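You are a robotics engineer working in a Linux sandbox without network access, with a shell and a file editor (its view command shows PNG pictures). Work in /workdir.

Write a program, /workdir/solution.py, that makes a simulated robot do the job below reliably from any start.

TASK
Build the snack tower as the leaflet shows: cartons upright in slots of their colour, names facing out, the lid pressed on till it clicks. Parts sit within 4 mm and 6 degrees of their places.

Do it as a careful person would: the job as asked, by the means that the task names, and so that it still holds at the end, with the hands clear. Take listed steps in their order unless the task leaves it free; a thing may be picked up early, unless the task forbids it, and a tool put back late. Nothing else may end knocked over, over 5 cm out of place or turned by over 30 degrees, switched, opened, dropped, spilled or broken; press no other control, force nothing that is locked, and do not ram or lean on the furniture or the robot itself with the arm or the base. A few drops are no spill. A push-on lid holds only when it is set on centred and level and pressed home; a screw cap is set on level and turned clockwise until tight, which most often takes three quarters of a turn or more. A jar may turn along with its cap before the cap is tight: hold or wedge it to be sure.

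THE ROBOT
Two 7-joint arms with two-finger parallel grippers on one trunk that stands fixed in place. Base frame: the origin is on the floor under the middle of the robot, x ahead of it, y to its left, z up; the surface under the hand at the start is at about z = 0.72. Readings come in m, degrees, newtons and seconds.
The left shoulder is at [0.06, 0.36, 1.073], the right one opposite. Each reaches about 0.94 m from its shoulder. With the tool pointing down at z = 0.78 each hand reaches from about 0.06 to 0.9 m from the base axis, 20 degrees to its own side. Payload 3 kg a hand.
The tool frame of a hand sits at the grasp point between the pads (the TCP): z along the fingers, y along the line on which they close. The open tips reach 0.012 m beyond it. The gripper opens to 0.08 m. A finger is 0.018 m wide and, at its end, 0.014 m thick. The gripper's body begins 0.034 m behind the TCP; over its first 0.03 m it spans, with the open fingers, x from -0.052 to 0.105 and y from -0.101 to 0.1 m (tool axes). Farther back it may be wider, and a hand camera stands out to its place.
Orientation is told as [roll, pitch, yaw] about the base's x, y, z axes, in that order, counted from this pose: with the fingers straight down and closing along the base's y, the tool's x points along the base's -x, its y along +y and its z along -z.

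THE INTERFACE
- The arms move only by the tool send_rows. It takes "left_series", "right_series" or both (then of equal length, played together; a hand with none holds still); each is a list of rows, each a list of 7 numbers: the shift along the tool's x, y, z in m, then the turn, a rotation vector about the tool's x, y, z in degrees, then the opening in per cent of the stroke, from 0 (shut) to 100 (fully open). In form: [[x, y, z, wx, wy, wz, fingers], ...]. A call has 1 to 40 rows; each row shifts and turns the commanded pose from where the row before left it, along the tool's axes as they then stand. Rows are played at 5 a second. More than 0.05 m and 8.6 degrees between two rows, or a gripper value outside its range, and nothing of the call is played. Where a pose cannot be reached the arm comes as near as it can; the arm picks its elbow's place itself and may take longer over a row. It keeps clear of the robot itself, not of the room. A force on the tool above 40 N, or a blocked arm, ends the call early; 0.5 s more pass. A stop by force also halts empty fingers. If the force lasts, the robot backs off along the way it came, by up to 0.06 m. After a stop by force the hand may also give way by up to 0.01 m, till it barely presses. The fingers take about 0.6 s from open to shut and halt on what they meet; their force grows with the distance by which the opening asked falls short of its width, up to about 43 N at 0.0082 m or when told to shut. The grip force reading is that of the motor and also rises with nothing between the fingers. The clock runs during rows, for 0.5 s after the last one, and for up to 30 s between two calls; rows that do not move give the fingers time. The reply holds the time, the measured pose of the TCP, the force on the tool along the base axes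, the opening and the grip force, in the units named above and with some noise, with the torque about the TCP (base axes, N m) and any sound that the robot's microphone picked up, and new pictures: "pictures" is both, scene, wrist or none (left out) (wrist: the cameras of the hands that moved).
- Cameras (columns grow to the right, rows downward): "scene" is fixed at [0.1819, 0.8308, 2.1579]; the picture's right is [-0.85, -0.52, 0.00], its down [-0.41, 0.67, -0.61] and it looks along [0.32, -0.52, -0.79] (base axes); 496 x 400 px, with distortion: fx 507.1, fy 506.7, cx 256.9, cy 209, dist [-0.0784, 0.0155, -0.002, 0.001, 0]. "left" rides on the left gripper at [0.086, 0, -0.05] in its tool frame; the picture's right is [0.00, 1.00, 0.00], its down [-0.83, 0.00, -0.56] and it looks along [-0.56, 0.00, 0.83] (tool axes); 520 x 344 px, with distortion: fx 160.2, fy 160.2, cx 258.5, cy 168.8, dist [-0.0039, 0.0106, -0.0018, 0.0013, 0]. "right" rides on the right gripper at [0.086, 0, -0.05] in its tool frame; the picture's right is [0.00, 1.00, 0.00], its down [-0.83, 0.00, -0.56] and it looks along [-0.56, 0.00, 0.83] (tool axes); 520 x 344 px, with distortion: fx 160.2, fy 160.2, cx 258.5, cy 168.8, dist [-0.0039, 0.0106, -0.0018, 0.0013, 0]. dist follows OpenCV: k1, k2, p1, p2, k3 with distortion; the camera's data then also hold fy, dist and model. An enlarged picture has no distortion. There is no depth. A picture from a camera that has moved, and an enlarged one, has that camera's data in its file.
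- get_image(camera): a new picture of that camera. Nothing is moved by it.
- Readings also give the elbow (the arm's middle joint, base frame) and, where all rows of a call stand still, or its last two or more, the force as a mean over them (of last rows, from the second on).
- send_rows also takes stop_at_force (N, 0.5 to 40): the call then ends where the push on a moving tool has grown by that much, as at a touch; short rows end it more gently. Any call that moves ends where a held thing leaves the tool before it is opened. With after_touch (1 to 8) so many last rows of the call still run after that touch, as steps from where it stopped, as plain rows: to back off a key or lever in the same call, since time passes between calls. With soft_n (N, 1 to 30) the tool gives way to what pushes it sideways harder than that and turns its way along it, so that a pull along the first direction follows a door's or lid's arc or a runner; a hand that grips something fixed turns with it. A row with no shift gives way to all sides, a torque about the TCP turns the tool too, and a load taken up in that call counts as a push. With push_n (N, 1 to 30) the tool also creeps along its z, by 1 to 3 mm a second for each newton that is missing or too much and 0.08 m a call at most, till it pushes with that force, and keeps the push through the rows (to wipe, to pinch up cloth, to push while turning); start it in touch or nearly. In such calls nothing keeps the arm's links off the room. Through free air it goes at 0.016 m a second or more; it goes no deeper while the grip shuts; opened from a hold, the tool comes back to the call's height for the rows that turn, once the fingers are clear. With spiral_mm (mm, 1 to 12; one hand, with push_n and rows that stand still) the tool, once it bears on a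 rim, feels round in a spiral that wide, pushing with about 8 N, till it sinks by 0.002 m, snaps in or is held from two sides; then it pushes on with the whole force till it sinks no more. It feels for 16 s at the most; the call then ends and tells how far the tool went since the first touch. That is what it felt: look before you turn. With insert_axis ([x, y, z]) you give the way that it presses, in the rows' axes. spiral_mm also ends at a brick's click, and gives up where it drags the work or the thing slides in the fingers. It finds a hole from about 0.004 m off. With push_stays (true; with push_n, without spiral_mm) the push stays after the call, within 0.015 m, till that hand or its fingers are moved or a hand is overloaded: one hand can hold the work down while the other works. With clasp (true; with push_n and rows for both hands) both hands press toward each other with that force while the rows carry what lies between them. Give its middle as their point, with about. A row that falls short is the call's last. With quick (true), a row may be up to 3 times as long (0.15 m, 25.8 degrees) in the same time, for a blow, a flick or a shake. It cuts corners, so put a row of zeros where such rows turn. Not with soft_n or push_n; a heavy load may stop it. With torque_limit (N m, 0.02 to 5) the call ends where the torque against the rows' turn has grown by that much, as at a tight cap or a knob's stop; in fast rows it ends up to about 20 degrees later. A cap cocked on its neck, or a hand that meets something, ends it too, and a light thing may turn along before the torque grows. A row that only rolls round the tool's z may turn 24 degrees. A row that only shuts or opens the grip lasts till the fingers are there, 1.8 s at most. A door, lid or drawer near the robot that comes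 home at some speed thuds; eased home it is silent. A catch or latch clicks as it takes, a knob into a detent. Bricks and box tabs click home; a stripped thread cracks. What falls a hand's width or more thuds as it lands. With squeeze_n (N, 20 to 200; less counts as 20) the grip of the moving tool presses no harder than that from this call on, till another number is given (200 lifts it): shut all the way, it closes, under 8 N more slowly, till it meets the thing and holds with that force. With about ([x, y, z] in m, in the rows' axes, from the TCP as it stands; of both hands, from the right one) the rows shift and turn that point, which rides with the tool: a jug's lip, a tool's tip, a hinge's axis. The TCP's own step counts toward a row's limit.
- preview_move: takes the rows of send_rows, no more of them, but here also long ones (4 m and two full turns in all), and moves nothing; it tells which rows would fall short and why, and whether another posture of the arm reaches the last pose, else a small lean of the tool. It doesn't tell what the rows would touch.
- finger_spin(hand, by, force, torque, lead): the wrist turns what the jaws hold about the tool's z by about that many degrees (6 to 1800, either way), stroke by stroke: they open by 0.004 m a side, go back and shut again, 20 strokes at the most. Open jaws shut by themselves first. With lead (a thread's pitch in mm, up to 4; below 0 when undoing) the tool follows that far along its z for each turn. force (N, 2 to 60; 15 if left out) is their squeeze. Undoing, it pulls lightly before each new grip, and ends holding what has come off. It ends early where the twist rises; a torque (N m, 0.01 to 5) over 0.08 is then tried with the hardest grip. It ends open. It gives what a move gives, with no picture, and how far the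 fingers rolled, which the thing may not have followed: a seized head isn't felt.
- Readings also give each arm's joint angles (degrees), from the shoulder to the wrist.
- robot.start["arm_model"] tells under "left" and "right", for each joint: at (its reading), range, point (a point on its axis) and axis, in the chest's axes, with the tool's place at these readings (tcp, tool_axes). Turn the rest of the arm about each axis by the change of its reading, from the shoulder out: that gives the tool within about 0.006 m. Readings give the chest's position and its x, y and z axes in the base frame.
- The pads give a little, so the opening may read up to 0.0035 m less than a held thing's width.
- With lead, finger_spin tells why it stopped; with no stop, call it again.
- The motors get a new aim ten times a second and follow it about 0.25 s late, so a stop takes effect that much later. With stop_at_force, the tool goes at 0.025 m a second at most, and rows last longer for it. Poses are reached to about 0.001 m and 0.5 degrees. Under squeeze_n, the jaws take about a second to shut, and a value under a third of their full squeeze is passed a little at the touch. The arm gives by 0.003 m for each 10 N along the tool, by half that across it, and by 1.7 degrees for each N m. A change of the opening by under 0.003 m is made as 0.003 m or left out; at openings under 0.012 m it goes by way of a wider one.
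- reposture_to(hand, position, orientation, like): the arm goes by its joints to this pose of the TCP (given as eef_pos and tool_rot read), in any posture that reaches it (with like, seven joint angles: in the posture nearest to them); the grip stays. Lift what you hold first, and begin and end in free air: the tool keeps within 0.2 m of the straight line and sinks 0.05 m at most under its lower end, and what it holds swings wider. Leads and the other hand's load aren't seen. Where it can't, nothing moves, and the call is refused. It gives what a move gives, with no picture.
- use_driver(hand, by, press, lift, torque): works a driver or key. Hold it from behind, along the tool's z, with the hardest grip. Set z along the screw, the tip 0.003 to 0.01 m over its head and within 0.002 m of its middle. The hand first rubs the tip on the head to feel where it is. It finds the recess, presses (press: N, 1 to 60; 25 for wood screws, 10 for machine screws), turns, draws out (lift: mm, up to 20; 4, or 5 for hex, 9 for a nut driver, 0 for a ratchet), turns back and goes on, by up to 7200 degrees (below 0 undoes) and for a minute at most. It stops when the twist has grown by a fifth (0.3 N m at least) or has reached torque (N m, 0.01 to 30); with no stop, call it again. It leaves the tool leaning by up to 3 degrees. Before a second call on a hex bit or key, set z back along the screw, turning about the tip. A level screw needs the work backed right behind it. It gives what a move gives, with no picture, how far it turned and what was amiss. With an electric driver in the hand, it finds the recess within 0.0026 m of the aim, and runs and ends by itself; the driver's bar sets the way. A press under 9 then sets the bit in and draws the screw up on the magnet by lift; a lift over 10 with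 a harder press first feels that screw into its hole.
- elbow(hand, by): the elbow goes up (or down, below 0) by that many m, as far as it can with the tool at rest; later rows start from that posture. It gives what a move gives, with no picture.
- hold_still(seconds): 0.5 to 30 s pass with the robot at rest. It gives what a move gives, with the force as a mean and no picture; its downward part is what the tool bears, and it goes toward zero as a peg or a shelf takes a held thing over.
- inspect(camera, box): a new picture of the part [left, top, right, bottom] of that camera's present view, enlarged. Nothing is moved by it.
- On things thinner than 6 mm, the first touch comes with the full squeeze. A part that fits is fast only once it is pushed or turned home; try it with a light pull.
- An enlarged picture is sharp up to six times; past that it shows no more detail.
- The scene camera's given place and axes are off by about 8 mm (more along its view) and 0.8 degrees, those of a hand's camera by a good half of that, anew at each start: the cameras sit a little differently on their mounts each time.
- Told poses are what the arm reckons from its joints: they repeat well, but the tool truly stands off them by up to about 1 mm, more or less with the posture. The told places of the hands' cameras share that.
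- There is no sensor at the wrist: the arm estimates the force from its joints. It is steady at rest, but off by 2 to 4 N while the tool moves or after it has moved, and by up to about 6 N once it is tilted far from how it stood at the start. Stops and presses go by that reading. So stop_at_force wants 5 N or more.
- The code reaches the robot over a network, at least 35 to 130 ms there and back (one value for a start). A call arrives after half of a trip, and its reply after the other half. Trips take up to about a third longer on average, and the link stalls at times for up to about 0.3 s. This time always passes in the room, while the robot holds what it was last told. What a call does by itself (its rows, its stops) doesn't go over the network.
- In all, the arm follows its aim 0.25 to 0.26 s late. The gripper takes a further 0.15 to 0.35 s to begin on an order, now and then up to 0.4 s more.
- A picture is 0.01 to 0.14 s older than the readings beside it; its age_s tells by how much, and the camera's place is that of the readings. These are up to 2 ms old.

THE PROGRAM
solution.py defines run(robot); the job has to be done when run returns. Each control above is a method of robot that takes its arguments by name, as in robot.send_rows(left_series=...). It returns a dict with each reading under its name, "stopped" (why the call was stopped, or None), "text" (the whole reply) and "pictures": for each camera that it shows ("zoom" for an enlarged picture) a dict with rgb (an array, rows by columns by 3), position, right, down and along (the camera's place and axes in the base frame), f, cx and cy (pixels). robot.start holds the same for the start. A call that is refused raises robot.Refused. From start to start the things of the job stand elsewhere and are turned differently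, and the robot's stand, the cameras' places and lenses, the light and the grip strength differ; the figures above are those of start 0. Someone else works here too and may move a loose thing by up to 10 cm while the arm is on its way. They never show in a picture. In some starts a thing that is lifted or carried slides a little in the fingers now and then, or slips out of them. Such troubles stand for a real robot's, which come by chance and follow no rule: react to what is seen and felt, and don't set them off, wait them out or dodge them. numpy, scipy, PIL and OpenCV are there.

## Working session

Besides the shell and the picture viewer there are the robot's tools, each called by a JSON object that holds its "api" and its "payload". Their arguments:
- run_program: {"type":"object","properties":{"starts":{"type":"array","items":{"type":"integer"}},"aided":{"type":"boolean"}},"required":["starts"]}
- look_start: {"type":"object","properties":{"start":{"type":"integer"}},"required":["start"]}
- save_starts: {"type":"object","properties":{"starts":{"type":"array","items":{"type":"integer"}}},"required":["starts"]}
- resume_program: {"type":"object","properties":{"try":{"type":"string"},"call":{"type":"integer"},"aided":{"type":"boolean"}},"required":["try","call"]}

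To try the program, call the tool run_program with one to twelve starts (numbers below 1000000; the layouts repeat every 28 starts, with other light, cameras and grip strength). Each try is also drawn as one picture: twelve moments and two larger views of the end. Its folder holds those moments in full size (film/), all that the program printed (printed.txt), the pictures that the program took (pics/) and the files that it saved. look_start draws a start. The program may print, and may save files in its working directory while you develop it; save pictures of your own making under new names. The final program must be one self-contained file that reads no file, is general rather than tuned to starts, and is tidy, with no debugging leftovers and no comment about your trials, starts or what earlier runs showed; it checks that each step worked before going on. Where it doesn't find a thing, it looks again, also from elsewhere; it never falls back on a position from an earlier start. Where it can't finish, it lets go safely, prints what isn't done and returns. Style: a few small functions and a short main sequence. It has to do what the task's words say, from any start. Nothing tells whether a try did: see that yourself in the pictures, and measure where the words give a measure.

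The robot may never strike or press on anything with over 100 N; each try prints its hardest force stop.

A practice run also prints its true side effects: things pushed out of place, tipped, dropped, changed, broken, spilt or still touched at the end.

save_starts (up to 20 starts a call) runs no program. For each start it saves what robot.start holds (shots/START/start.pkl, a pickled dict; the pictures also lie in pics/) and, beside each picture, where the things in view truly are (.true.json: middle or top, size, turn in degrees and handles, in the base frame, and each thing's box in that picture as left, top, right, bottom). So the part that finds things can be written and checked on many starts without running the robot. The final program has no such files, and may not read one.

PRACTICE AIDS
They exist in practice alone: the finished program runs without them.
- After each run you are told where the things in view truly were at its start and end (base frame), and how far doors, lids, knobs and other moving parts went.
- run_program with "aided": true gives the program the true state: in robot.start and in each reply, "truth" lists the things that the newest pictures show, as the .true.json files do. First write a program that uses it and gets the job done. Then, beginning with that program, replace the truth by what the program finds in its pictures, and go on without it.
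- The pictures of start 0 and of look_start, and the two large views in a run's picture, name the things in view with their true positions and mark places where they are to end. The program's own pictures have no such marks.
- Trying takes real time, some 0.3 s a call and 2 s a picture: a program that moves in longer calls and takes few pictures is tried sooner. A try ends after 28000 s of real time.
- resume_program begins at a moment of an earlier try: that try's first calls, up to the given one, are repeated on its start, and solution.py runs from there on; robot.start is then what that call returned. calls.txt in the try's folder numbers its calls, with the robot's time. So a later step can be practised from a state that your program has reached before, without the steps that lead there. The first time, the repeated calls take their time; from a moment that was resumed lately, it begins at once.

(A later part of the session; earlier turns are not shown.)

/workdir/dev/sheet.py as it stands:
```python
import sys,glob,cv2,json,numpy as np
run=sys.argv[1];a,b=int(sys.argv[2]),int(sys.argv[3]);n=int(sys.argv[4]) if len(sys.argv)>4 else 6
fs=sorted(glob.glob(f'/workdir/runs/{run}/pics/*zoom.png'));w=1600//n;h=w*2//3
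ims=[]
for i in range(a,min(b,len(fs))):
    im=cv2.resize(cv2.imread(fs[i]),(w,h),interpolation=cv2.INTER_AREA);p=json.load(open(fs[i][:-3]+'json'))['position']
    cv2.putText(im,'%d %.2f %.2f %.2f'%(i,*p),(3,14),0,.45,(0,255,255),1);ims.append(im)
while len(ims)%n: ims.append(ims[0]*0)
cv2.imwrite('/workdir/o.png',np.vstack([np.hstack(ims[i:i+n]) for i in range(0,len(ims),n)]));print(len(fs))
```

```bash
cd /workdir && cat src/30_reach.py src/50_plan.py
```

```text
# ---------------------------------------------------------------- reach and clearance

SIDES = {"left": 1, "right": -1}
UPPER_ARM, FOREARM, WRIST_OFFSET, HAND_LENGTH = 0.3266, 0.3928, 0.088, 0.207
TIGHT, TIGHTEST = 0.0015, -0.002  # gaps that the generous balls below must keep, as a rule and as a last resort
LONGEST = 0.713  # from shoulder to wrist with the elbow still a little bent
FOREARM_RADII = 0.055, 0.055, 0.08, 0.07, 0.07
HAND = np.array([  # balls that fill the hand: x, y, z, radius
    *product((-0.006, 0.006), np.linspace(-0.088, 0.088, 14), [-0.0475], [0.0135]),
    *product([0], np.linspace(-0.083, 0.083, 10), (-0.07, -0.096), [0.021]),
    *product([0], (-0.03, 0, 0.03), [-0.092], [0.031]),
    *product([-0.039], (-0.004, 0.004), (-0.056, -0.07), [0.014]),
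    *product((0.088, 0.098), [0], (-0.06, -0.069), [0.0135]),
    *[(x, 0, 0.44 * x - 0.105, 0.009) for x in (0.04, 0.052, 0.064, 0.076)],
    *[(0.03 * np.cos(a), 0.03 * np.sin(a), -0.124, 0.016) for a in np.arange(8) * np.pi / 4],
    *product([0], [0], (-0.15, -0.18, -0.21, -0.25), [0.047]),
    *product([0], (0.05, 0.07), [-0.133], [0.023]), *product([0], (-0.06, -0.08), [-0.12], [0.011])])
FINGERS = np.array([(x, side * y, z, r) for x in (-0.003, 0.003) for side in (-1, 1) for y, z, r in (
    (0.007, 0.005, 0.007), (0.009, -0.004, 0.0085), (0.014, -0.015, 0.0095), (0.018, -0.026, 0.0095))])


def hand_balls(opening):
    spread = np.r_[np.zeros(len(HAND)), np.sign(FINGERS[:, 1]) / 2][:, None] * [0, 1, 0, 0]
    return np.vstack([HAND, FINGERS]) + np.multiply.outer(opening, spread)


def posture(side, poses):
    """For tool poses, with the elbow up: wrist, elbow, spare reach, spare joint travel, last joint."""
    side = np.asarray(side)[..., None]
    shoulder = [0.06, 0, 1.073] + side * [0, 0.36, 0]
    axis = poses[..., :3, 2]
    knuckle = poses[..., :3, 3] - HAND_LENGTH * axis
    forearm = unit(knuckle - shoulder)
    for _ in range(6):
        offset = unit(forearm - dot(forearm, axis) * axis)
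        wrist = knuckle - WRIST_OFFSET * offset
        span = np.linalg.norm(wrist - shoulder, axis=-1, keepdims=True)
        out = (wrist - shoulder) / span
        over = unit(UP - dot(UP, out) * out)
        along = (span ** 2 + UPPER_ARM ** 2 - FOREARM ** 2) / (2 * span)
        rise = np.sqrt(np.maximum(UPPER_ARM ** 2 - along ** 2, 0.002))
        slope = np.arctan2(rise, span - along) + np.radians(12.1)
        forearm = np.cos(slope) * out - np.sin(slope) * over
    roll = np.degrees(np.arccos(np.clip(dot(unit(np.cross(axis, forearm)), np.cross(over, -out)), -1, 1)))
    bend = np.degrees(np.arccos(np.clip(dot(forearm, axis), -1, 1)))
    spin = np.degrees(np.arctan2(-side * dot(offset, poses[..., :3, 1]), -dot(offset, poses[..., :3, 0])))
    spin = wrap(spin + 45)
    travel = np.minimum.reduce([100 - roll, bend, 164 - abs(spin)])
    return wrist, shoulder + along * out + rise * over, LONGEST - span[..., 0], travel[..., 0], spin[..., 0]


def clearance(side, poses, balls, solids, enough=0.03):
    """Least gap between the solids and the forearm or the balls that ride with the tool."""
    wrist, elbow = posture(side, poses)[:2]
    across = 0.045 * unit(np.cross(poses[:, :3, 2], elbow - wrist))
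    forearm = [wrist + across, wrist - across] + [wrist + t * (elbow - wrist) for t in (0.2, 0.4, 0.6)]
    centres = np.concatenate([apply(poses, balls[..., :3]), np.stack(forearm, 1)], 1)
    radii = np.broadcast_to(np.r_[balls.reshape(-1, *balls.shape[-2:])[0, :, 3], FOREARM_RADII], centres.shape[:2])
    x, y, z = np.ascontiguousarray(np.moveaxis(centres, -1, 0), np.float32)
    reach = np.float32(radii + enough)
    lowest, gaps = z - reach, np.full(radii.shape, enough)
    for pose, (width, depth, bottom, top) in solids:
        spread = np.hypot(width, depth or 0) / 2
        slant = np.hypot(*pose[:2, 2])
        near = lowest < pose[2, 3] + top + slant * spread
        near &= (x - pose[0, 3]) ** 2 + (y - pose[1, 3]) ** 2 < (reach + spread + slant * top) ** 2
        if near.any():
            gap = distance(centres[near], [(pose, (width, depth, bottom, top))]) - radii[near]
            gaps[near] = np.minimum(gaps[near], gap)
    return gaps.min(1)


def strain(side, poses):
    """Cost of poses near the end of the reach or of a joint, across the body or far tilted; infinite if beyond."""
    wrist, _, reach, travel, _ = posture(side, poses)
    cost = sum(np.maximum(excess, 0) for excess in (1 - reach / 0.01, 2 - travel / 20, -3 * side * wrist[..., 1],
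                                                    11 + 20 * poses[..., 2, 2]))
    near_other_arm = (side * wrist[..., 1] < -0.2) | (side * poses[..., 1, 3] < -0.26)
    return np.where((reach < 0) | (travel < 15) | near_other_arm, np.inf, cost)


def efforts(grips, places, play, solids):
    """For each place of a part and each grip, the cost of coming straight down to it, or infinity."""
    poses = np.array(places)[:, None] @ grips.hold
    sides, widths = [np.broadcast_to(values, poses.shape[:2]) for values in (grips.side, grips.width)]
    cost = np.maximum(strain(sides, poses), strain(sides, raised(poses, 0.09))) + grips.cost / 2
    gap = np.where(np.isfinite(cost), 0.014, TIGHTEST)
    for height in (0, 0.025, 0.06):
        free = gap > TIGHTEST
        if free.any():
            balls = hand_balls(widths[free] + play)
            gap[free] = np.minimum(gap[free], clearance(sides[free], raised(poses[free], height), balls, solids, 0.014))
    return cost + np.select([gap > TIGHT, gap > TIGHTEST], [4 * (1 - gap / 0.014) ** 2, 50 - gap / 0.0002], np.inf)


# ---------------------------------------------------------------- planning

PICK_PLAY, RELEASE_PLAY = 0.011, 0.006  # how much wider than the part the fingers open
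FRAIL = 0.045  # across this much a carton may crack at a second squeeze
DETOUR = 5.0  # the cost of setting a part down on the way
ORDER = ["large tier", *STEPS]
TIER_RIM = np.vstack([ring(0.092, 0.01)[::2, 0], [(x, -0.111, 0.01) for x in np.linspace(-0.028, 0.028, 5)]])
Move = namedtuple("Move", "cost part grip end seat", defaults=[None] * 4)
NO_MOVE = Move(np.inf)


def grip_table(rows):
    return np.rec.array([(side, *row) for side in SIDES.values() for row in rows],
                        [("side", int), ("hold", float, (4, 4)), ("width", float), ("cost", float)])


@cache
def grips(kind):
    """Ways to hold a standing part squarely: the arm's side, the tool's pose in the part's frame, ..."""
    height, widths, most = GRIPS[kind]
    return grip_table([(frame(z=height, yaw=turn, pitch=tilt) @ DOWN, width, (tilt / 22) ** 2)
                       for turn, width in widths.items() for tilt in range(-most, most + 1, 10)])


@cache
def skew_grips(kind):
    """Ways to take a box by its corners: good for lifting it out of a tight place, not for putting it in."""
    width, depth, _, _ = SHAPES[kind][0]
    rows = [(frame(x=shift, z=GRIPS[kind][0], yaw=turn + skew, pitch=tilt) @ DOWN,
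             abs(frame(yaw=turn + skew)[:2, 1]) @ [width, depth],
             2 + (tilt / 35) ** 2 + (skew / 20) ** 2 + 60 * abs(shift))
            for turn, skew, tilt in product(range(0, 360, 90), range(-30, 31, 5), range(-55, 56, 5))
            for shift in ((0,) if turn % 180 or width == depth else (-0.01, 0, 0.01))]
    return grip_table([row for row in rows if kind not in CARTONS or row[1] < FRAIL or np.isclose(row[1], width)])


@cache
def lying_grips(kind):
    """Ways to take a fallen box: from above or leaning over one end, with the fingertips clear of the table."""
    width, depth, _, height = SHAPES[kind][0]
    leans = [*product([height - 0.012], range(35, 106, 10)), *product([height / 2], range(70, 111, 10)),
             *product([0.012], range(75, 146, 10))]
    return grip_table([(frame(z=along, yaw=turn) @ frame(x=side * out, pitch=side * tilt) @ DOWN, between,
                        2 * (along < height - 0.012) + 60 * out)
                       for turn, (between, across) in zip(range(0, 360, 90), [(depth, width), (width, depth)] * 2)
                       for out in {max(0.0165 - across / 2, 0), max(0.0165 - across / 2, across / 2 - 0.008)}
                       for side in (-1, 1) for along, tilt in leans])


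@cache
def stick_grips():
    """Ways to pinch the fallen topper's stick just under the card, with a corner of the fingertips."""
    leans = [*product([0.041], [0.009], range(35, 91, 5)), *product([0.032], [-0.009], range(95, 146, 5))]
    return grip_table([(frame(z=along, yaw=turn, pitch=side * tilt) @ frame(x=side * corner, z=0.012) @ DOWN, 0.0044, 0)
                       for turn, side, (along, corner, tilt) in product((90, 270), (-1, 1), leans)])


def presses(part):
    """Ways to hold the shut fingertips just over a lying box."""
    height = SHAPES[part.kind][0][3]
    spots = apply(part.pose, np.outer((0.016, height / 2, height - 0.016), UP))
    return grip_table([(inv(part.pose) @ frame(x, y, 2 * z - TABLE + 0.003, yaw, tilt)
                        @ frame(x=-0.009 * np.sign(tilt), z=0.012) @ DOWN, 0.0, (tilt / 25) ** 2)
                       for (x, y, z), yaw, tilt in product(spots, range(0, 360, 15), range(-50, 51, 10))])


def grips_for(part, skew=False):
    """The ways to hold the part as it is; those like grips that have failed on it more than once cost more."""
    if part.fallen():
        ways = (stick_grips() if part.kind == "topper" else lying_grips(part.kind)).copy()
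    else:
        ways = (skew_grips if skew else grips)(part.kind).copy()
    failures = sum((ways.side == grip.side) & (abs(ways.hold - grip.hold).max((1, 2)) < 0.4) for grip in part.tried)
    ways.cost += DETOUR * np.maximum(failures - 1, 0)
    return ways


def best_move(part, ends, solids, seat=None, extra=0, skew=False):
    """The cheapest way to bring the part to one of the end poses."""
    ways = grips_for(part, skew)
    take = efforts(ways, [part.pose], PICK_PLAY, solids)[0]
    best = np.argsort(take)[:max(np.isfinite(take).sum(), 1)][:16 if skew else 120]
    costs = take[best] + efforts(ways[best], ends, RELEASE_PLAY, solids) + np.reshape(extra, (-1, 1))
    end, way = np.unravel_index(costs.argmin(), costs.shape)
    return Move(costs.min(), part, ways[best[way]], ends[end], seat)


def cheapest(moves):
    return min(moves, key=lambda move: move.cost, default=NO_MOVE)


def alike(kind, pose):
    """The poses in which a part fills a seat equally well."""
    count = SYMMETRY.get(kind, 1)
    return [pose @ frame(yaw=360 * i / count) for i in range(count)]


def tower(base):
    """The parts of the finished tower on a large tier at this pose."""
    parts = [Part("large tier", base)]
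    for kind, (holder, seats, _) in STEPS.items():
        under = next(part for part in parts if part.kind == holder)
        parts += [Part(kind, under.pose @ seat) for seat in seats]
    return parts


class Scene:
    """What stands where, and the moves that lead from there to the tower."""

    def __init__(self, parts):
        self.parts = parts
        self.ground = cv2.convexHull(np.float32([part.pose[:2, 3] for part in parts if part.kind in ORDER]))

    def solids(self, *but):
        return solids_of(self.parts, *but) + [(frame(), (4, 4, 0, TABLE - 0.002))]

    def one(self, kind):
        return next(part for part in self.parts if part.kind == kind)

    def loose(self, kinds=STEPS):
        return [part for part in self.parts if part.kind in kinds and part.seat is None]

    def fallen(self):
        return [part for part in self.loose(BOXES) if part.fallen()]

    def built(self):
        return [part for part in self.parts if part.seat is not None or part.kind == "large tier"]

    def shift(self, part, pose):
        """Notes a part's new pose; the parts of the tower go together."""
        change = pose @ inv(part.pose)
        for moved in self.built() if part in self.built() else [part]:
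            moved.pose = change @ moved.pose

    def open_seats(self, kind):
        holder, seats, _ = STEPS[kind]
        taken = [part.seat for part in self.parts if part.kind == kind]
        return {i: self.one(holder).pose @ seat for i, seat in enumerate(seats) if i not in taken}

    def outlook(self, kind, base, *but):
        """The solids as they will stand when this kind's time comes, and each grip's cost at each of its seats."""
        earlier, plan = ORDER[:ORDER.index(kind)], tower(base)
        solids = (self.solids(*but, *[part for part in self.parts if part.kind in [*earlier, kind]])
                  + solids_of(part for part in plan if part.kind in earlier))
        seats = [part for part in plan if part.kind == kind]
        return solids, np.array([efforts(grips(kind), alike(kind, seat.pose), RELEASE_PLAY,
                                         solids + solids_of(seats, seat)).min(0) for seat in seats])

    def onward(self, kind, poses, base):
        """For each pose of a loose part, the cost of going from there into each seat when its time comes."""
        solids, give = self.outlook(kind, base)
        return (efforts(grips(kind), poses, PICK_PLAY, solids)[:, None] + give).min(-1)

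    def free_places(self, part, keep_clear, radius):
        """A few poses among the parts on the table with room for this one and the fingers."""
        cells = AREA[::5, ::5].reshape(-1, 3)
        cells = cells[[cv2.pointPolygonTest(self.ground, tuple(cell[:2]), True) > -0.01 for cell in cells]]
        room = distance(cells + 0.015 * UP, solids_of(self.parts, part) + keep_clear) - radius
        worth = np.minimum(room, 0.05) - 0.05 * np.linalg.norm(cells - part.pose[:3, 3], axis=1)
        spots = []
        for i in np.argsort(-worth):
            if room[i] > 0.012 and len(spots) < 12 and all(np.linalg.norm(cells[i] - s) > 0.05 for s in spots):
                spots.append(cells[i])
        return [frame(*spot, yaw) for spot in spots for yaw in range(0, 360, 120 if part.kind in ROUND else 30)]

    def aside(self, part, seat=None, base=None, keep_clear=()):
        """The move to a free place from which the part can later go into the seat, or into any."""
        base = self.one("large tier").pose if base is None else base
        ends = self.free_places(part, [(base, (0.24, None, 0, 1)), *keep_clear], SHAPES[part.kind][0][0] / 2)
        if not ends or part.kind == "topper" or part.fallen() and not part.read:
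            return NO_MOVE
        later = self.onward(part.kind, ends, base)
        later = np.minimum(later, 2 * DETOUR).mean(1) / 2 if seat is None else later[:, seat]
        return cheapest(best_move(part, ends, self.solids(part), None, later, skew)
                        for skew in {False, part.kind in BOXES})

    def turn_round(self, part, goals=None):
        """The move that lays a fallen part down where it is easier to stand up, on the table or at these goals."""
        places = self.free_places(part, [], 0.045 if part.kind in BOXES else CARD)
        ways, solids = grips_for(part), self.solids(part)
        ends = [laid(part.kind, place, turn + flip, top) for place in places
                for turn, _, top in rests(part.kind) for flip in (0, 180)]
        if not ends:
            return NO_MOVE
        ways = ways[ways.cost < 1]
        later = efforts(ways, ends, PICK_PLAY, solids) + efforts(ways, goals or places, PICK_PLAY, solids).min(0)
        return best_move(part, ends, solids, None, later.min(1))

    def drag(self, part):
        """The move that draws a lying box over the table, under the fingertips, to where it can be gripped."""
        if abs(part.pose[2, 2]) > 0.1:
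            return NO_MOVE
        ways, solids, rim = presses(part), self.solids(part), outline(part)[0][:, 0]
        start = efforts(ways, [part.pose], 0, solids)[0]
        easiest, moves = np.argsort(start)[:40], []
        for heading in range(0, 360, 15):
            path = np.array([frame(*far * frame(yaw=heading)[:3, 0]) @ part.pose for far in np.arange(7) * 0.02])
            gaps = distance(apply(path, rim), solids_of(self.parts, part)).min(1)
            inside = [cv2.pointPolygonTest(self.ground, tuple(pose[:2, 3]), True) for pose in path]
            free = (gaps >= min(gaps[0], 0.004)) & (np.array(inside) >= min(inside[0], -0.03))
            path = path[np.logical_and.accumulate(free)]
            costs = np.maximum.accumulate(efforts(ways[easiest], path, 0, solids))
            costs += efforts(grips_for(part), path, PICK_PLAY, solids).min(1, keepdims=True)
            moves += [Move(cost.min(), part, ways[easiest[cost.argmin()]], end) for cost, end in zip(costs, path)][1:]
        return cheapest(moves)

    def unblock(self, part, seat=None):
        """The move that sets a neighbour aside, to free a grip of the part where it is, or in the seat at this pose."""
        pose, play = (part.pose, PICK_PLAY) if seat is None else (seat, RELEASE_PLAY)
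        near = [other for other in self.loose(ORDER[:-1]) if other is not part and apart(other.pose, pose)[0] < 0.25]
        costs = np.array([efforts(grips_for(part), [pose], play, self.solids(part, *near) + extra)[0]
                          for extra in [[], *map(Part.solids, near)]])
        guilty = costs[1:] > costs[0] + 3
        room = [(upright(pose @ frame(z=0.04), TABLE), (0.24, None, 0, 1))]
        moves = [self.aside(other, keep_clear=room) if hinders.any() else NO_MOVE
                 for other, hinders in zip(near, guilty)]
        prices = DETOUR + np.minimum([move.cost for move in moves], 6 * DETOUR)
        way = np.where(guilty.any(0), costs[0] + prices @ guilty, np.inf).argmin()
        move = cheapest(move for move, hinders in zip(moves, guilty[:, way]) if hinders)
        return move._replace(cost=move.cost + DETOUR)

    def stand_up(self, part):
        """The move to make now for a fallen box."""
        move, turn = self.aside(part), self.turn_round(part)
        move = cheapest([move, turn._replace(cost=turn.cost + DETOUR / 2)])
        if move.cost > 3 * DETOUR:
            drag = self.drag(part)
            move = cheapest([move, self.unblock(part), drag._replace(cost=drag.cost + 2 * DETOUR)])
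        return move

    def next_move(self, kind):
        """The move to make now for this step: into a seat if it can be, else one that prepares it."""
        parts, seats = self.loose([kind]), self.open_seats(kind)
        extra = (0, 3) if kind == "topper" and not parts[0].fallen() else 0  # best keep its front toward the robot
        direct = {(part, i): best_move(part, alike(kind, seat), self.solids(part), i, extra)
                  for part in parts for i, seat in seats.items()}
        pairs = min((list(zip(order, seats)) for order in permutations(parts)),
                    key=lambda pairs: sum(min(direct[pair].cost, DETOUR + 2) for pair in pairs))
        move = cheapest(direct[pair] for pair in pairs)
        if move.cost > DETOUR:
            detour = cheapest(self.turn_round(part, alike(kind, seats[i])) if part.fallen() else self.aside(part, i)
                              for part, i in pairs)
            if detour.cost > DETOUR:
                detour = cheapest([detour, *(self.unblock(part, at) for part, i in pairs for at in (None, seats[i]))])
            move = move if move.cost < detour.cost + DETOUR / 2 else detour
        return move

    def rescue(self, kind):
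        """The move for a part of a later step that the growing tower would shut in, if there is one."""
        base = self.one("large tier").pose
        for part in self.loose(ORDER[ORDER.index(kind) + 1:]):
            if apart(part.pose, base)[0] < 0.22:
                now, later = [efforts(grips(part.kind), [part.pose], PICK_PLAY, solids).min()
                              for solids in (self.solids(part), self.outlook(part.kind, base, *self.loose())[0])]
                if later > max(now + 1, DETOUR - 1) and (move := self.aside(part)).cost < 2 * DETOUR:
                    return move
        return None

    def hardship(self, base, bound=np.inf):
        """The cost of the hardest seat of a tower on a large tier at this pose."""
        worst = 0
        for kind in ("green", "purple", "topper", "yellow", "column"):
            solids, give = self.outlook(kind, base, *self.loose())
            if kind == "topper":
                give = (give + efforts(grips(kind), [self.one(kind).pose], PICK_PLAY, solids)) / 2
            worst = max(worst, 2 * give.min(1).max())
            if worst >= bound:
                break
        return worst

    def tier_move(self):
        """The slide of the large tier that brings all seats in reach, if one is needed, and what is in its way."""
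        tier = self.one("large tier")
        best, in_way, options = Move(self.hardship(tier.pose)), [], []
        for x, y, turn in product(np.arange(-6, 1) * 0.015, np.arange(-2, 3) * 0.02, range(-60, 61, 20)):
            cost = 2.5 + np.hypot(x, y) / 0.05 + abs(turn) / 60
            if cost < best.cost:
                path = np.array([frame(t * x, t * y) @ tier.pose @ frame(yaw=t * turn) for t in (0.35, 0.7, 1)])
                hit = [part for part in self.parts if part is not tier and apart(part.pose, path[-1])[0] < 0.36
                       and distance(apply(path, TIER_RIM), part.solids()).min() < 0.006]
                if all(part.kind in ORDER[:-1] for part in hit):
                    options.append((cost + 2 * len(hit), path[-1], hit))
        for cost, end, hit in sorted(options, key=lambda option: option[0]):
            if cost + 0.5 < best.cost and (cost := cost + self.hardship(end, best.cost - cost)) < best.cost:
                move = best_move(tier, [end], self.solids(tier, *hit))
                if cost + move.cost / 2 < best.cost:
                    best, in_way = move._replace(cost=cost + move.cost / 2), hit
        return best, in_way
```

```bash
cd /workdir && python3 dev/sheet.py 059_start193 141 145 2
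```

```text
169
```

View /workdir/o.png

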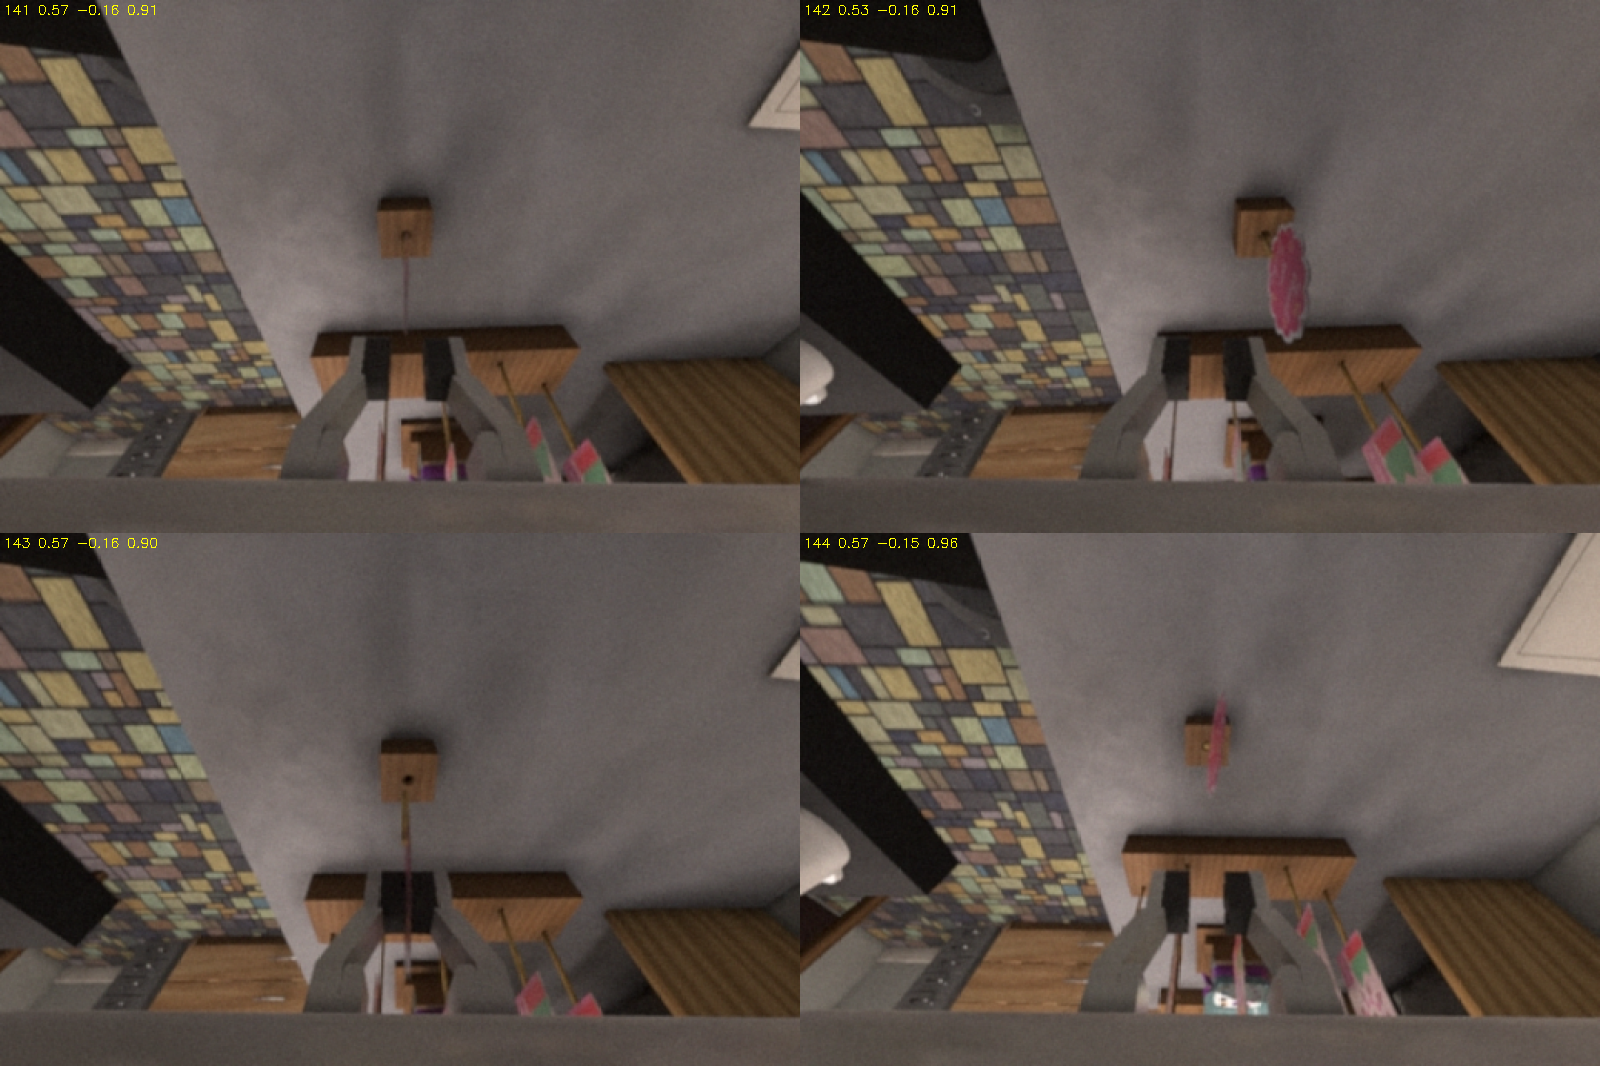

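```bash
cd /workdir && ls dev && cat dev/trace.py mk.sh && cat > solution.py <<'E'
import numpy as np
def show(r):
    print({k: (np.round(v,4).tolist() if not isinstance(v,str) and v is not None else v) for k, v in r.items() if k not in ("pictures","text","arm_model","truth") and not k.startswith("chest")})
def run(robot):
    show(robot.start)
    for i in range(6):
        r = robot.send_rows(left_series=[[0,0,-0.002,0,0,0,0]], stop_at_force=10)
        show(r)
    robot.get_image(camera="scene")
    robot.get_image(camera="right")
E
```

```text
a172.py
art.pkl
b172.py
collect.py
common.py
crop.py
drop_test.py
ed.py
faces.pkl
faces2.pkl
fails
fails_old
fallen_data.py
fallen_found.pkl
gaps.py
geo.py
grip_test.py
hand.py
last.py
lg.sh
lv.py
mkdrag.py
mkdrop.py
mkres.py
mktopple.py
mkworlds.py
mkworlds28.py
mounts.pkl
plan_test.py
prints.pkl
pv.py
retries.py
sheet.py
showsurvey.py
slips.py
t_15.py
t_19.py
t_art.py
t_art2.py
t_art3.py
t_cal.py
t_cal2.py
t_cal3.py
t_cam.py
t_cam2.py
t_col.py
t_det.py
t_draw.py
t_f27.py
t_face.py
t_face2.py
t_fail.py
t_fallen.py
t_fallen2.py
t_fallen3.py
t_fallen4.py
t_foot.py
t_ftop.py
t_gap.py
t_hand.py
t_inhand.py
t_inhand2.py
t_inhand3.py
t_leaf.py
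t_leaf2.py
t_list.py
t_ltop.py
t_map.py
t_miss.py
t_mount.py
t_perturb.py
t_pink.py
t_plan.py
t_print0.py
t_print1.py
t_print2.py
t_print3.py
t_probe.py
t_probe2.py
t_probe3.py
t_rack.py
t_redo.py
t_rival.py
t_rough.py
t_share.py
t_share2.py
t_standup.py
t_stress.py
t_survey.py
t_top.py
t_topple.py
t_tp.py
t_weak.py
t_why.py
t_x.py
t_y.py
topper_test.py
topples.pkl
trace.py
worlds.pkl
worlds28.pkl


# ======== development logger
import pickle, time, traceback
_F=open('log.txt','w');_V=[];_T={};_R=[None]
_KIND={'large':'large tier','yellow':'yellow','green':'green','gold':'column','small':'small tier','purple':'purple','round':'lid','pink':'topper'}
def _log(*a): print('%6.1f'%_R[0].clock,*a,file=_F,flush=True)
def _p(P):
    t=np.degrees(np.arccos(np.clip(abs(P[2,2]),0,1)))
    return '(%.4f %.4f %.4f y%.1f t%.1f)'%(*P[:3,3],yaw_of(P),t)
def _d(a,b):
    s=inv(a)@b;return '[%.1f %.1f %.1f | %.1f %.1f %.1f]'%(*(s[:3,3]*1000),*Rotation.from_matrix(s[:3,:3]).as_rotvec(degrees=True))
class _Robot:
    def __init__(s,r): s.r=r;s.Refused=r.Refused;s.start=r.start;s.clock=0;s.truth=None;s.n=0;s.seen=[];s.pos={n:np.zeros(3) for n in SIDES}
    def __getattr__(s,k):
        def call(**kw):
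            r=getattr(s.r,k)(**kw);s.clock=r.get('clock',s.clock);s.n+=1
            s.pos={n:r.get(n+'_eef_pos',s.pos[n]) for n in SIDES}
            if r.get('truth'):
                s.truth=r['truth'];job=_T.get('job')
                for t in s.truth:
                    if t['name'].split()[0] not in _KIND: continue
                    c=np.array(t['centre']);old=[o for n,o in s.seen if n==t['name']]
                    if not old or min(np.linalg.norm(c-o) for o in old)>.004:
                        s.seen.append((t['name'],c))
                        if s.n>18 and c[2]<.79 and min(np.linalg.norm(np.array(r.get(n+'_eef_pos',s.pos[n]))-c) for n in SIDES)>.1 and (c[2]<.765 or t.get('tilt')):
                            _log('MOVED call',s.n,t['name'],t['centre'],t['yaw'],'tilt',t.get('tilt'))
            if k=='elbow': _log('    elbow',kw['hand'],r[kw['hand']+'_elbow'],r[kw['hand']+'_joint angles'])
            if k=='reposture_to': _log('REPOSTURE',kw['hand'],r['stopped'])
            if k=='send_rows':
                n='left' if 'left_series' in kw else 'right'
                if r[n+'_joint angles'][3]<34: _log('    STRETCHED',n,r[n+'_joint angles'])
                if r['stopped'] or r.get('heard') or abs(np.array(r[n+'_ft_force'])).max()>6: _log('    !call',s.n,n,'stopped:',r['stopped'],'heard:',r.get('heard'),'F',r[n+'_ft_force'],r[n+'_eef_pos'],'gap',r[n+'_finger_gap'])
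            return r
        return call
_look=Arm.look
def _look2(self,*a,**k):
    v=_look(self,*a,**k);v.n=len(_V)
    _V.append(dict(arm=self.name,rgb=v.rgb.astype(np.uint8),told=v.told,focal=v.focal,middle=v.middle,tool=self.pose(),gap=self.gap(),mount=self.mount,truth=_R[0].truth,call=_R[0].n,
        parts=[(p.kind,p.pose,p.seat) for p in _T['job'].scene.parts] if _T['job'].scene else []))
    _log('  view',v.n,'call',_R[0].n,self.name,_p(self.pose()@DOWN),'gap',self.gap(),'elb %.0f'%(1000*np.linalg.norm(posture(self.side,self.pose())[1]-self.reply[self.name+'_elbow'])),'aimerr',_d(self.aim,self.pose()));return v
Arm.look=_look2
def _err(part):
    tr=''
    if _R[0].truth and part.kind in ORDER:
        c=apply(part.pose,np.array([[0,-.009*(part.kind=='large tier'),(SHAPES[part.kind][-1][3] if part.kind!='topper' else .109)/2]]))[0]
        T=[t for t in _R[0].truth if _KIND.get(t['name'].split()[0])==part.kind]
        if T: t=min(T,key=lambda t:np.linalg.norm(t['centre']-c));tr='ERR %s yaw %.0f tilt %s/%.0f'%(((c-t['centre'])*1000).round(1),wrap(yaw_of(part.pose)-t['yaw']),t.get('tilt'),np.degrees(np.arccos(min(1,part.pose[2,2]))))
    return tr
_fit=fit
def fit(views,part,others,*a,**k):
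    before=part.pose;r=_fit(views,part,others,*a,**k);who=[f.name for f in traceback.extract_stack(limit=5)[:-1] if f.name not in('match','likeness','<listcomp>')][-1]
    if who in('find_fallen','<genexpr>') or who=='check_around' and not r<.4 or len(views)>3 and r>.65 and who in('find','confirm','update'): return r
    _log('    fit',who,part.kind,'%.2f'%r,_d(before,part.pose),_err(part));return r
_col=coloured
def coloured(views,points,colour,solids):
    r=_col(views,points,colour,solids)
    if r<.6 and len(points)==28 and len(views)<4: _log('    colour',colour,'%.2f'%r,len(views))
    return r
_ff=find_fallen
def find_fallen(views,kind,*a):
    r=_ff(views,kind,*a);_log('FALLEN',kind,*[_p(p.pose)+_err(p) for p in r]);return r
_ct=contrasts
def contrasts(views,part,*a):
    r=_ct(views,part,*a)
    if len(views)==1: _log('    contrasts',part.kind,r.round(2))
    return r
def _wrap(name):
    f=getattr(Job,name)
    def g(self,*a,**k):
        _T['job']=self;m=[x for x in a if isinstance(x,Move) and x.part]
        _log(name,*(['%s cost %.1f side %d tilt %.0f w%.0f'%(m[0].part.kind,m[0].cost,m[0].grip.side,np.degrees(np.arccos(min(1,-m[0].grip.hold[2,2]))),m[0].grip.width*1000),_p(m[0].part.pose),'->',m[0].seat,_p(m[0].end)] if m and name in('take','slide_tier','drag') else []),'call',_R[0].n)
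        try: return f(self,*a,**k)
        except (Surprise,Stuck) as e:
            if not getattr(e,'told',0): e.told=1;_log('RAISED',type(e).__name__,e)
            raise
    setattr(Job,name,g)
for _n in 'first_survey survey take drag slide_tier put_in put_down study stand_up press empty_hands withdraw'.split(): _wrap(_n)
_ml=Job.measure_load
def _ml2(self,arm,*a,**k):
    h=arm.hold;v=_ml(self,arm,*a,**k);part=arm.load;P=arm.pose()@inv(arm.hold)
    _log('    hold change',_d(inv(h),inv(arm.hold)),_err(Part(part.kind,P)));return v
Job.measure_load=_ml2
_run=run
def run(robot):
    _R[0]=_Robot(robot);t=time.time()
    try: _run(_R[0])
    except Exception: _log(traceback.format_exc());print(traceback.format_exc()[-600:])
    print('real %.0fs cpu %.0fs views %d'%(time.time()-t,time.process_time(),len(_V)))
    for v in _V: v['rgb']=cv2.imencode('.jpg',v['rgb'],[1,97,cv2.IMWRITE_JPEG_SAMPLING_FACTOR,cv2.IMWRITE_JPEG_SAMPLING_FACTOR_444])[1]
    pickle.dump(dict(views=_V,grey={a.name:a.grey for a in _T['job'].arms.values()},mount={a.name:a.mount for a in _T['job'].arms.values()}),open('log.pkl','wb'))
#!/bin/bash
cd /workdir; cat src/[1-6]*.py > solution.py; [ "$1" = final ] || cat dev/trace.py >> solution.py; python3 -m py_compile solution.py && wc -l solution.py
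```

{"api": "resume_program", "payload": {"try": "059_start193", "call": 528}}

```text
start 193: the program ran to its end; ended at 1203 s after 8 calls; force stops 0; side effects: st topper is still touched; picture: runs/060_start193/film.png
truly, at the start (base frame, m): large round tier middle [0.675, 0.038, 0.731], turned -86.0 degrees; yellow wafer carton middle [0.725, 0.273, 0.764], turned -12.0 degrees; green cracker carton middle [0.511, 0.193, 0.764], turned 73.0 degrees; yellow wafer carton middle [0.676, 0.19, 0.764], turned -31.0 degrees; green cracker carton middle [0.51, 0.273, 0.764], turned -167.0 degrees; yellow wafer carton middle [0.429, 0.256, 0.764], turned -80.0 degrees; green cracker carton middle [0.596, 0.204, 0.764], turned 115.0 degrees; gold square column middle [0.477, 0.0, 0.771], turned 20.0 degrees; small round tier middle [0.664, -0.286, 0.762], turned -4.0 degrees; purple sweet carton middle [0.522, 0.12, 0.755], turned -26.0 degrees; purple sweet carton middle [0.497, 0.064, 0.755], turned -73.0 degrees; purple sweet carton middle [0.549, -0.319, 0.755], turned -34.0 degrees; purple sweet carton middle [0.466, -0.275, 0.755], turned -152.0 degrees; pink thank-you topper middle [0.576, -0.245, 0.78], turned -90.0 degrees; round lid with gold knob middle [0.524, -0.135, 0.738], turned -84.0 degrees; banknote on a skewer middle [0.552, -0.4, 0.849], turned -90.0 degrees
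truly, at the end (base frame, m): large round tier middle [0.675, 0.038, 0.731], turned -86.0 degrees; yellow wafer carton middle [0.719, -0.015, 0.77], turned 32.0 degrees; green cracker carton middle [0.655, -0.019, 0.77], turned -28.0 degrees; yellow wafer carton middle [0.712, 0.098, 0.77], turned 154.0 degrees; green cracker carton middle [0.648, 0.092, 0.77], turned -146.0 degrees; yellow wafer carton middle [0.619, 0.035, 0.77], turned -88.0 degrees; green cracker carton middle [0.749, 0.043, 0.77], turned 92.0 degrees; gold square column middle [0.684, 0.039, 0.777], turned 4.0 degrees; small round tier middle [0.684, 0.038, 0.858], turned -85.0 degrees; purple sweet carton middle [0.644, 0.036, 0.857], turned -85.0 degrees; purple sweet carton middle [0.687, -0.001, 0.857], turned 5.0 degrees; pink thank-you topper middle [0.573, -0.245, 0.781], turned -90.0 degrees; round lid with gold knob middle [0.684, 0.038, 0.912], turned -130.0 degrees; banknote on a skewer middle [0.552, -0.4, 0.849], turned -90.0 degrees; banknote on a skewer middle [0.672, -0.4, 0.849], turned -90.0 degrees; banknote on a skewer middle [0.612, -0.445, 0.849], turned -90.0 degrees
ne, 'clock': 1201.0, 'left_eef_pos': [0.5729, -0.2393, 0.8163], 'left_tool_rot': [1.7, 0.1, -89.8], 'left_ft_force': [7.3, -4.2, -10.9], 'left_ft_torque': [-0.07, 0.03, 0.26], 'left_finger_gap': 0.0013, 'left_grasp_force': 41.9, 'left_joint angles': [44.3, 64.9, 10.0, 54.2, -12.0, 60.7, -35.5], 'left_elbow': [0.28, 0.1258, 1.1329], 'right_eef_pos': [0.4507, -0.5199, 1.1098], 'right_tool_rot': [0.1, 0.0, 0.1], 'right_ft_force': [1.6, 0.6, 0.4], 'right_ft_torque': [0.01, 0.17, 0.03], 'right_finger_gap': 0.0442, 'right_grasp_force': 0.0, 'right_joint angles': [4.6, -26.0, -24.0, 137.0, -11.0, 67.4, -13.0], 'right_elbow':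 [-0.008, -0.399, 1.39], "left joints allow a turn about the tool's z of": [180.0, -170.0]}
{'stopped': None, 'clock': 1201.8, 'left_eef_pos': [0.5728, -0.2392, 0.8166], 'left_tool_rot': [1.6, 0.1, -89.8], 'left_ft_force': [7.9, -4.9, -12.4], 'left_ft_torque': [-0.11, 0.02, 0.27], 'left_finger_gap': 0.0013, 'left_grasp_force': 42.0, 'left_joint angles': [44.2, 64.8, 10.1, 54.4, -12.0, 60.6, -35.5], 'left_elbow': [0.28, 0.126, 1.1339], 'right_eef_pos': [0.4507, -0.5199, 1.1097], 'right_tool_rot': [0.2, 0.0, 0.1], 'right_ft_force': [1.5, 0.5, 0.4], 'right_ft_torque': [0.02, 0.17, 0.04], 'right_finger_gap': 0.0442, 'right_grasp_force': 0.2, 'right_joint angles': [4.6, -26.0, -24.0, 137.0, -11.0, 67.4, -13.0], 'right_elbow': [-0.008, -0.399, 1.39], "left joints allow a turn about the tool's z of": [180.0, -170.0]}
{'stopped': "stopped in row 1 (left hand): the force on the tool changed by as much as was asked; the commanded pose now lies on the row's line, as far along as the tool got", 'clock': 1202.7, 'left_eef_pos': [0.5725, -0.2406, 0.8274], 'left_tool_rot': [2.0, -0.3, -89.8], 'left_ft_force': [1.5, -2.0, -1.4], 'left_ft_torque': [0.21, -0.03, 0.04], 'left_finger_gap': 0.0013, 'left_grasp_force': 41.7, 'left_joint angles': [44.3, 63.7, 10.1, 55.0, -11.9, 60.7, -35.3], 'left_elbow': [0.2791, 0.127, 1.14], 'right_eef_pos': [0.4503, -0.5197, 1.11], 'right_tool_rot': [0.1, 0.0, 0.1], 'right_ft_force': [1.8, 1.5, 0.0], 'right_ft_torque': [-0.03, 0.15, 0.06], 'right_finger_gap': 0.0442, 'right_grasp_force': 0.1, 'right_joint angles': [4.6, -26.0, -24.0, 137.0, -11.0, 67.4, -13.0], 'right_elbow': [-0.008, -0.399, 1.39], "left joints allow a turn about the tool's z of": [180.0, -170.0], 'stopped in row 1 (left hand)': "the force on the tool changed by as much as was asked; the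 commanded pose now lies on the row's line, as far along as the tool got"}
```

```bash
cd /workdir && cut -c1-420 runs/060_start193/printed.txt; cp final_v10.py solution.py
```

```text
{'stopped': None, 'clock': 1197.9, 'left_eef_pos': [0.5731, -0.2394, 0.8159], 'left_tool_rot': [1.9, 0.3, -89.9], 'left_ft_force': [2.3, -1.8, 1.7], 'left_mean force': [1.46, -1.31, 1.93], 'left_ft_torque': [0.1, 0.07, 0.27], 'left_finger_gap': 0.0013, 'left_grasp_force': 41.8, 'left_joint angles': [44.4, 65.2, 9.9, 53.8, -12.1, 60.8, -35.5], 'left_elbow': [0.2792, 0.125, 1.1321], 'right_eef_pos': [0.4503, -0.5197, 1
{'stopped': None, 'clock': 1198.7, 'left_eef_pos': [0.5731, -0.2394, 0.8159], 'left_tool_rot': [1.8, 0.2, -89.9], 'left_ft_force': [3.7, -2.8, -1.4], 'left_ft_torque': [0.04, 0.06, 0.27], 'left_finger_gap': 0.0013, 'left_grasp_force': 41.6, 'left_joint angles': [44.4, 65.2, 9.9, 53.9, -12.1, 60.8, -35.5], 'left_elbow': [0.2792, 0.125, 1.1321], 'right_eef_pos': [0.4504, -0.5198, 1.11], 'right_tool_rot': [0.1, 0.0, 0.1
{'stopped': None, 'clock': 1199.5, 'left_eef_pos': [0.573, -0.2393, 0.8161], 'left_tool_rot': [1.8, 0.2, -89.9], 'left_ft_force': [4.7, -4.1, -4.6], 'left_ft_torque': [-0.02, 0.05, 0.26], 'left_finger_gap': 0.0013, 'left_grasp_force': 41.7, 'left_joint angles': [44.3, 65.1, 10.0, 54.0, -12.1, 60.7, -35.5], 'left_elbow': [0.279, 0.126, 1.133], 'right_eef_pos': [0.4505, -0.5198, 1.1099], 'right_tool_rot': [0.1, 0.0, 0.
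{'stopped': None, 'clock': 1200.2, 'left_eef_pos': [0.573, -0.2392, 0.8162], 'left_tool_rot': [1.8, 0.1, -89.9], 'left_ft_force': [5.8, -5.2, -8.0], 'left_ft_torque': [-0.08, 0.05, 0.28], 'left_finger_gap': 0.0013, 'left_grasp_force': 41.9, 'left_joint angles': [44.3, 65.0, 10.0, 54.2, -12.0, 60.6, -35.5], 'left_elbow': [0.28, 0.1258, 1.1329], 'right_eef_pos': [0.4506, -0.5199, 1.1098], 'right_tool_rot': [0.2, 0.0, 0
{'stopped': None, 'clock': 1201.0, 'left_eef_pos': [0.5729, -0.2393, 0.8163], 'left_tool_rot': [1.7, 0.1, -89.8], 'left_ft_force': [7.3, -4.2, -10.9], 'left_ft_torque': [-0.07, 0.03, 0.26], 'left_finger_gap': 0.0013, 'left_grasp_force': 41.9, 'left_joint angles': [44.3, 64.9, 10.0, 54.2, -12.0, 60.7, -35.5], 'left_elbow': [0.28, 0.1258, 1.1329], 'right_eef_pos': [0.4507, -0.5199, 1.1098], 'right_tool_rot': [0.1, 0.0,
{'stopped': None, 'clock': 1201.8, 'left_eef_pos': [0.5728, -0.2392, 0.8166], 'left_tool_rot': [1.6, 0.1, -89.8], 'left_ft_force': [7.9, -4.9, -12.4], 'left_ft_torque': [-0.11, 0.02, 0.27], 'left_finger_gap': 0.0013, 'left_grasp_force': 42.0, 'left_joint angles': [44.2, 64.8, 10.1, 54.4, -12.0, 60.6, -35.5], 'left_elbow': [0.28, 0.126, 1.1339], 'right_eef_pos': [0.4507, -0.5199, 1.1097], 'right_tool_rot': [0.2, 0.0, 
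{'stopped': "stopped in row 1 (left hand): the force on the tool changed by as much as was asked; the commanded pose now lies on the row's line, as far along as the tool got", 'clock': 1202.7, 'left_eef_pos': [0.5725, -0.2406, 0.8274], 'left_tool_rot': [2.0, -0.3, -89.8], 'left_ft_force': [1.5, -2.0, -1.4], 'left_ft_torque': [0.21, -0.03, 0.04], 'left_finger_gap': 0.0013, 'left_grasp_force': 41.7, 'left_joint angles'
```

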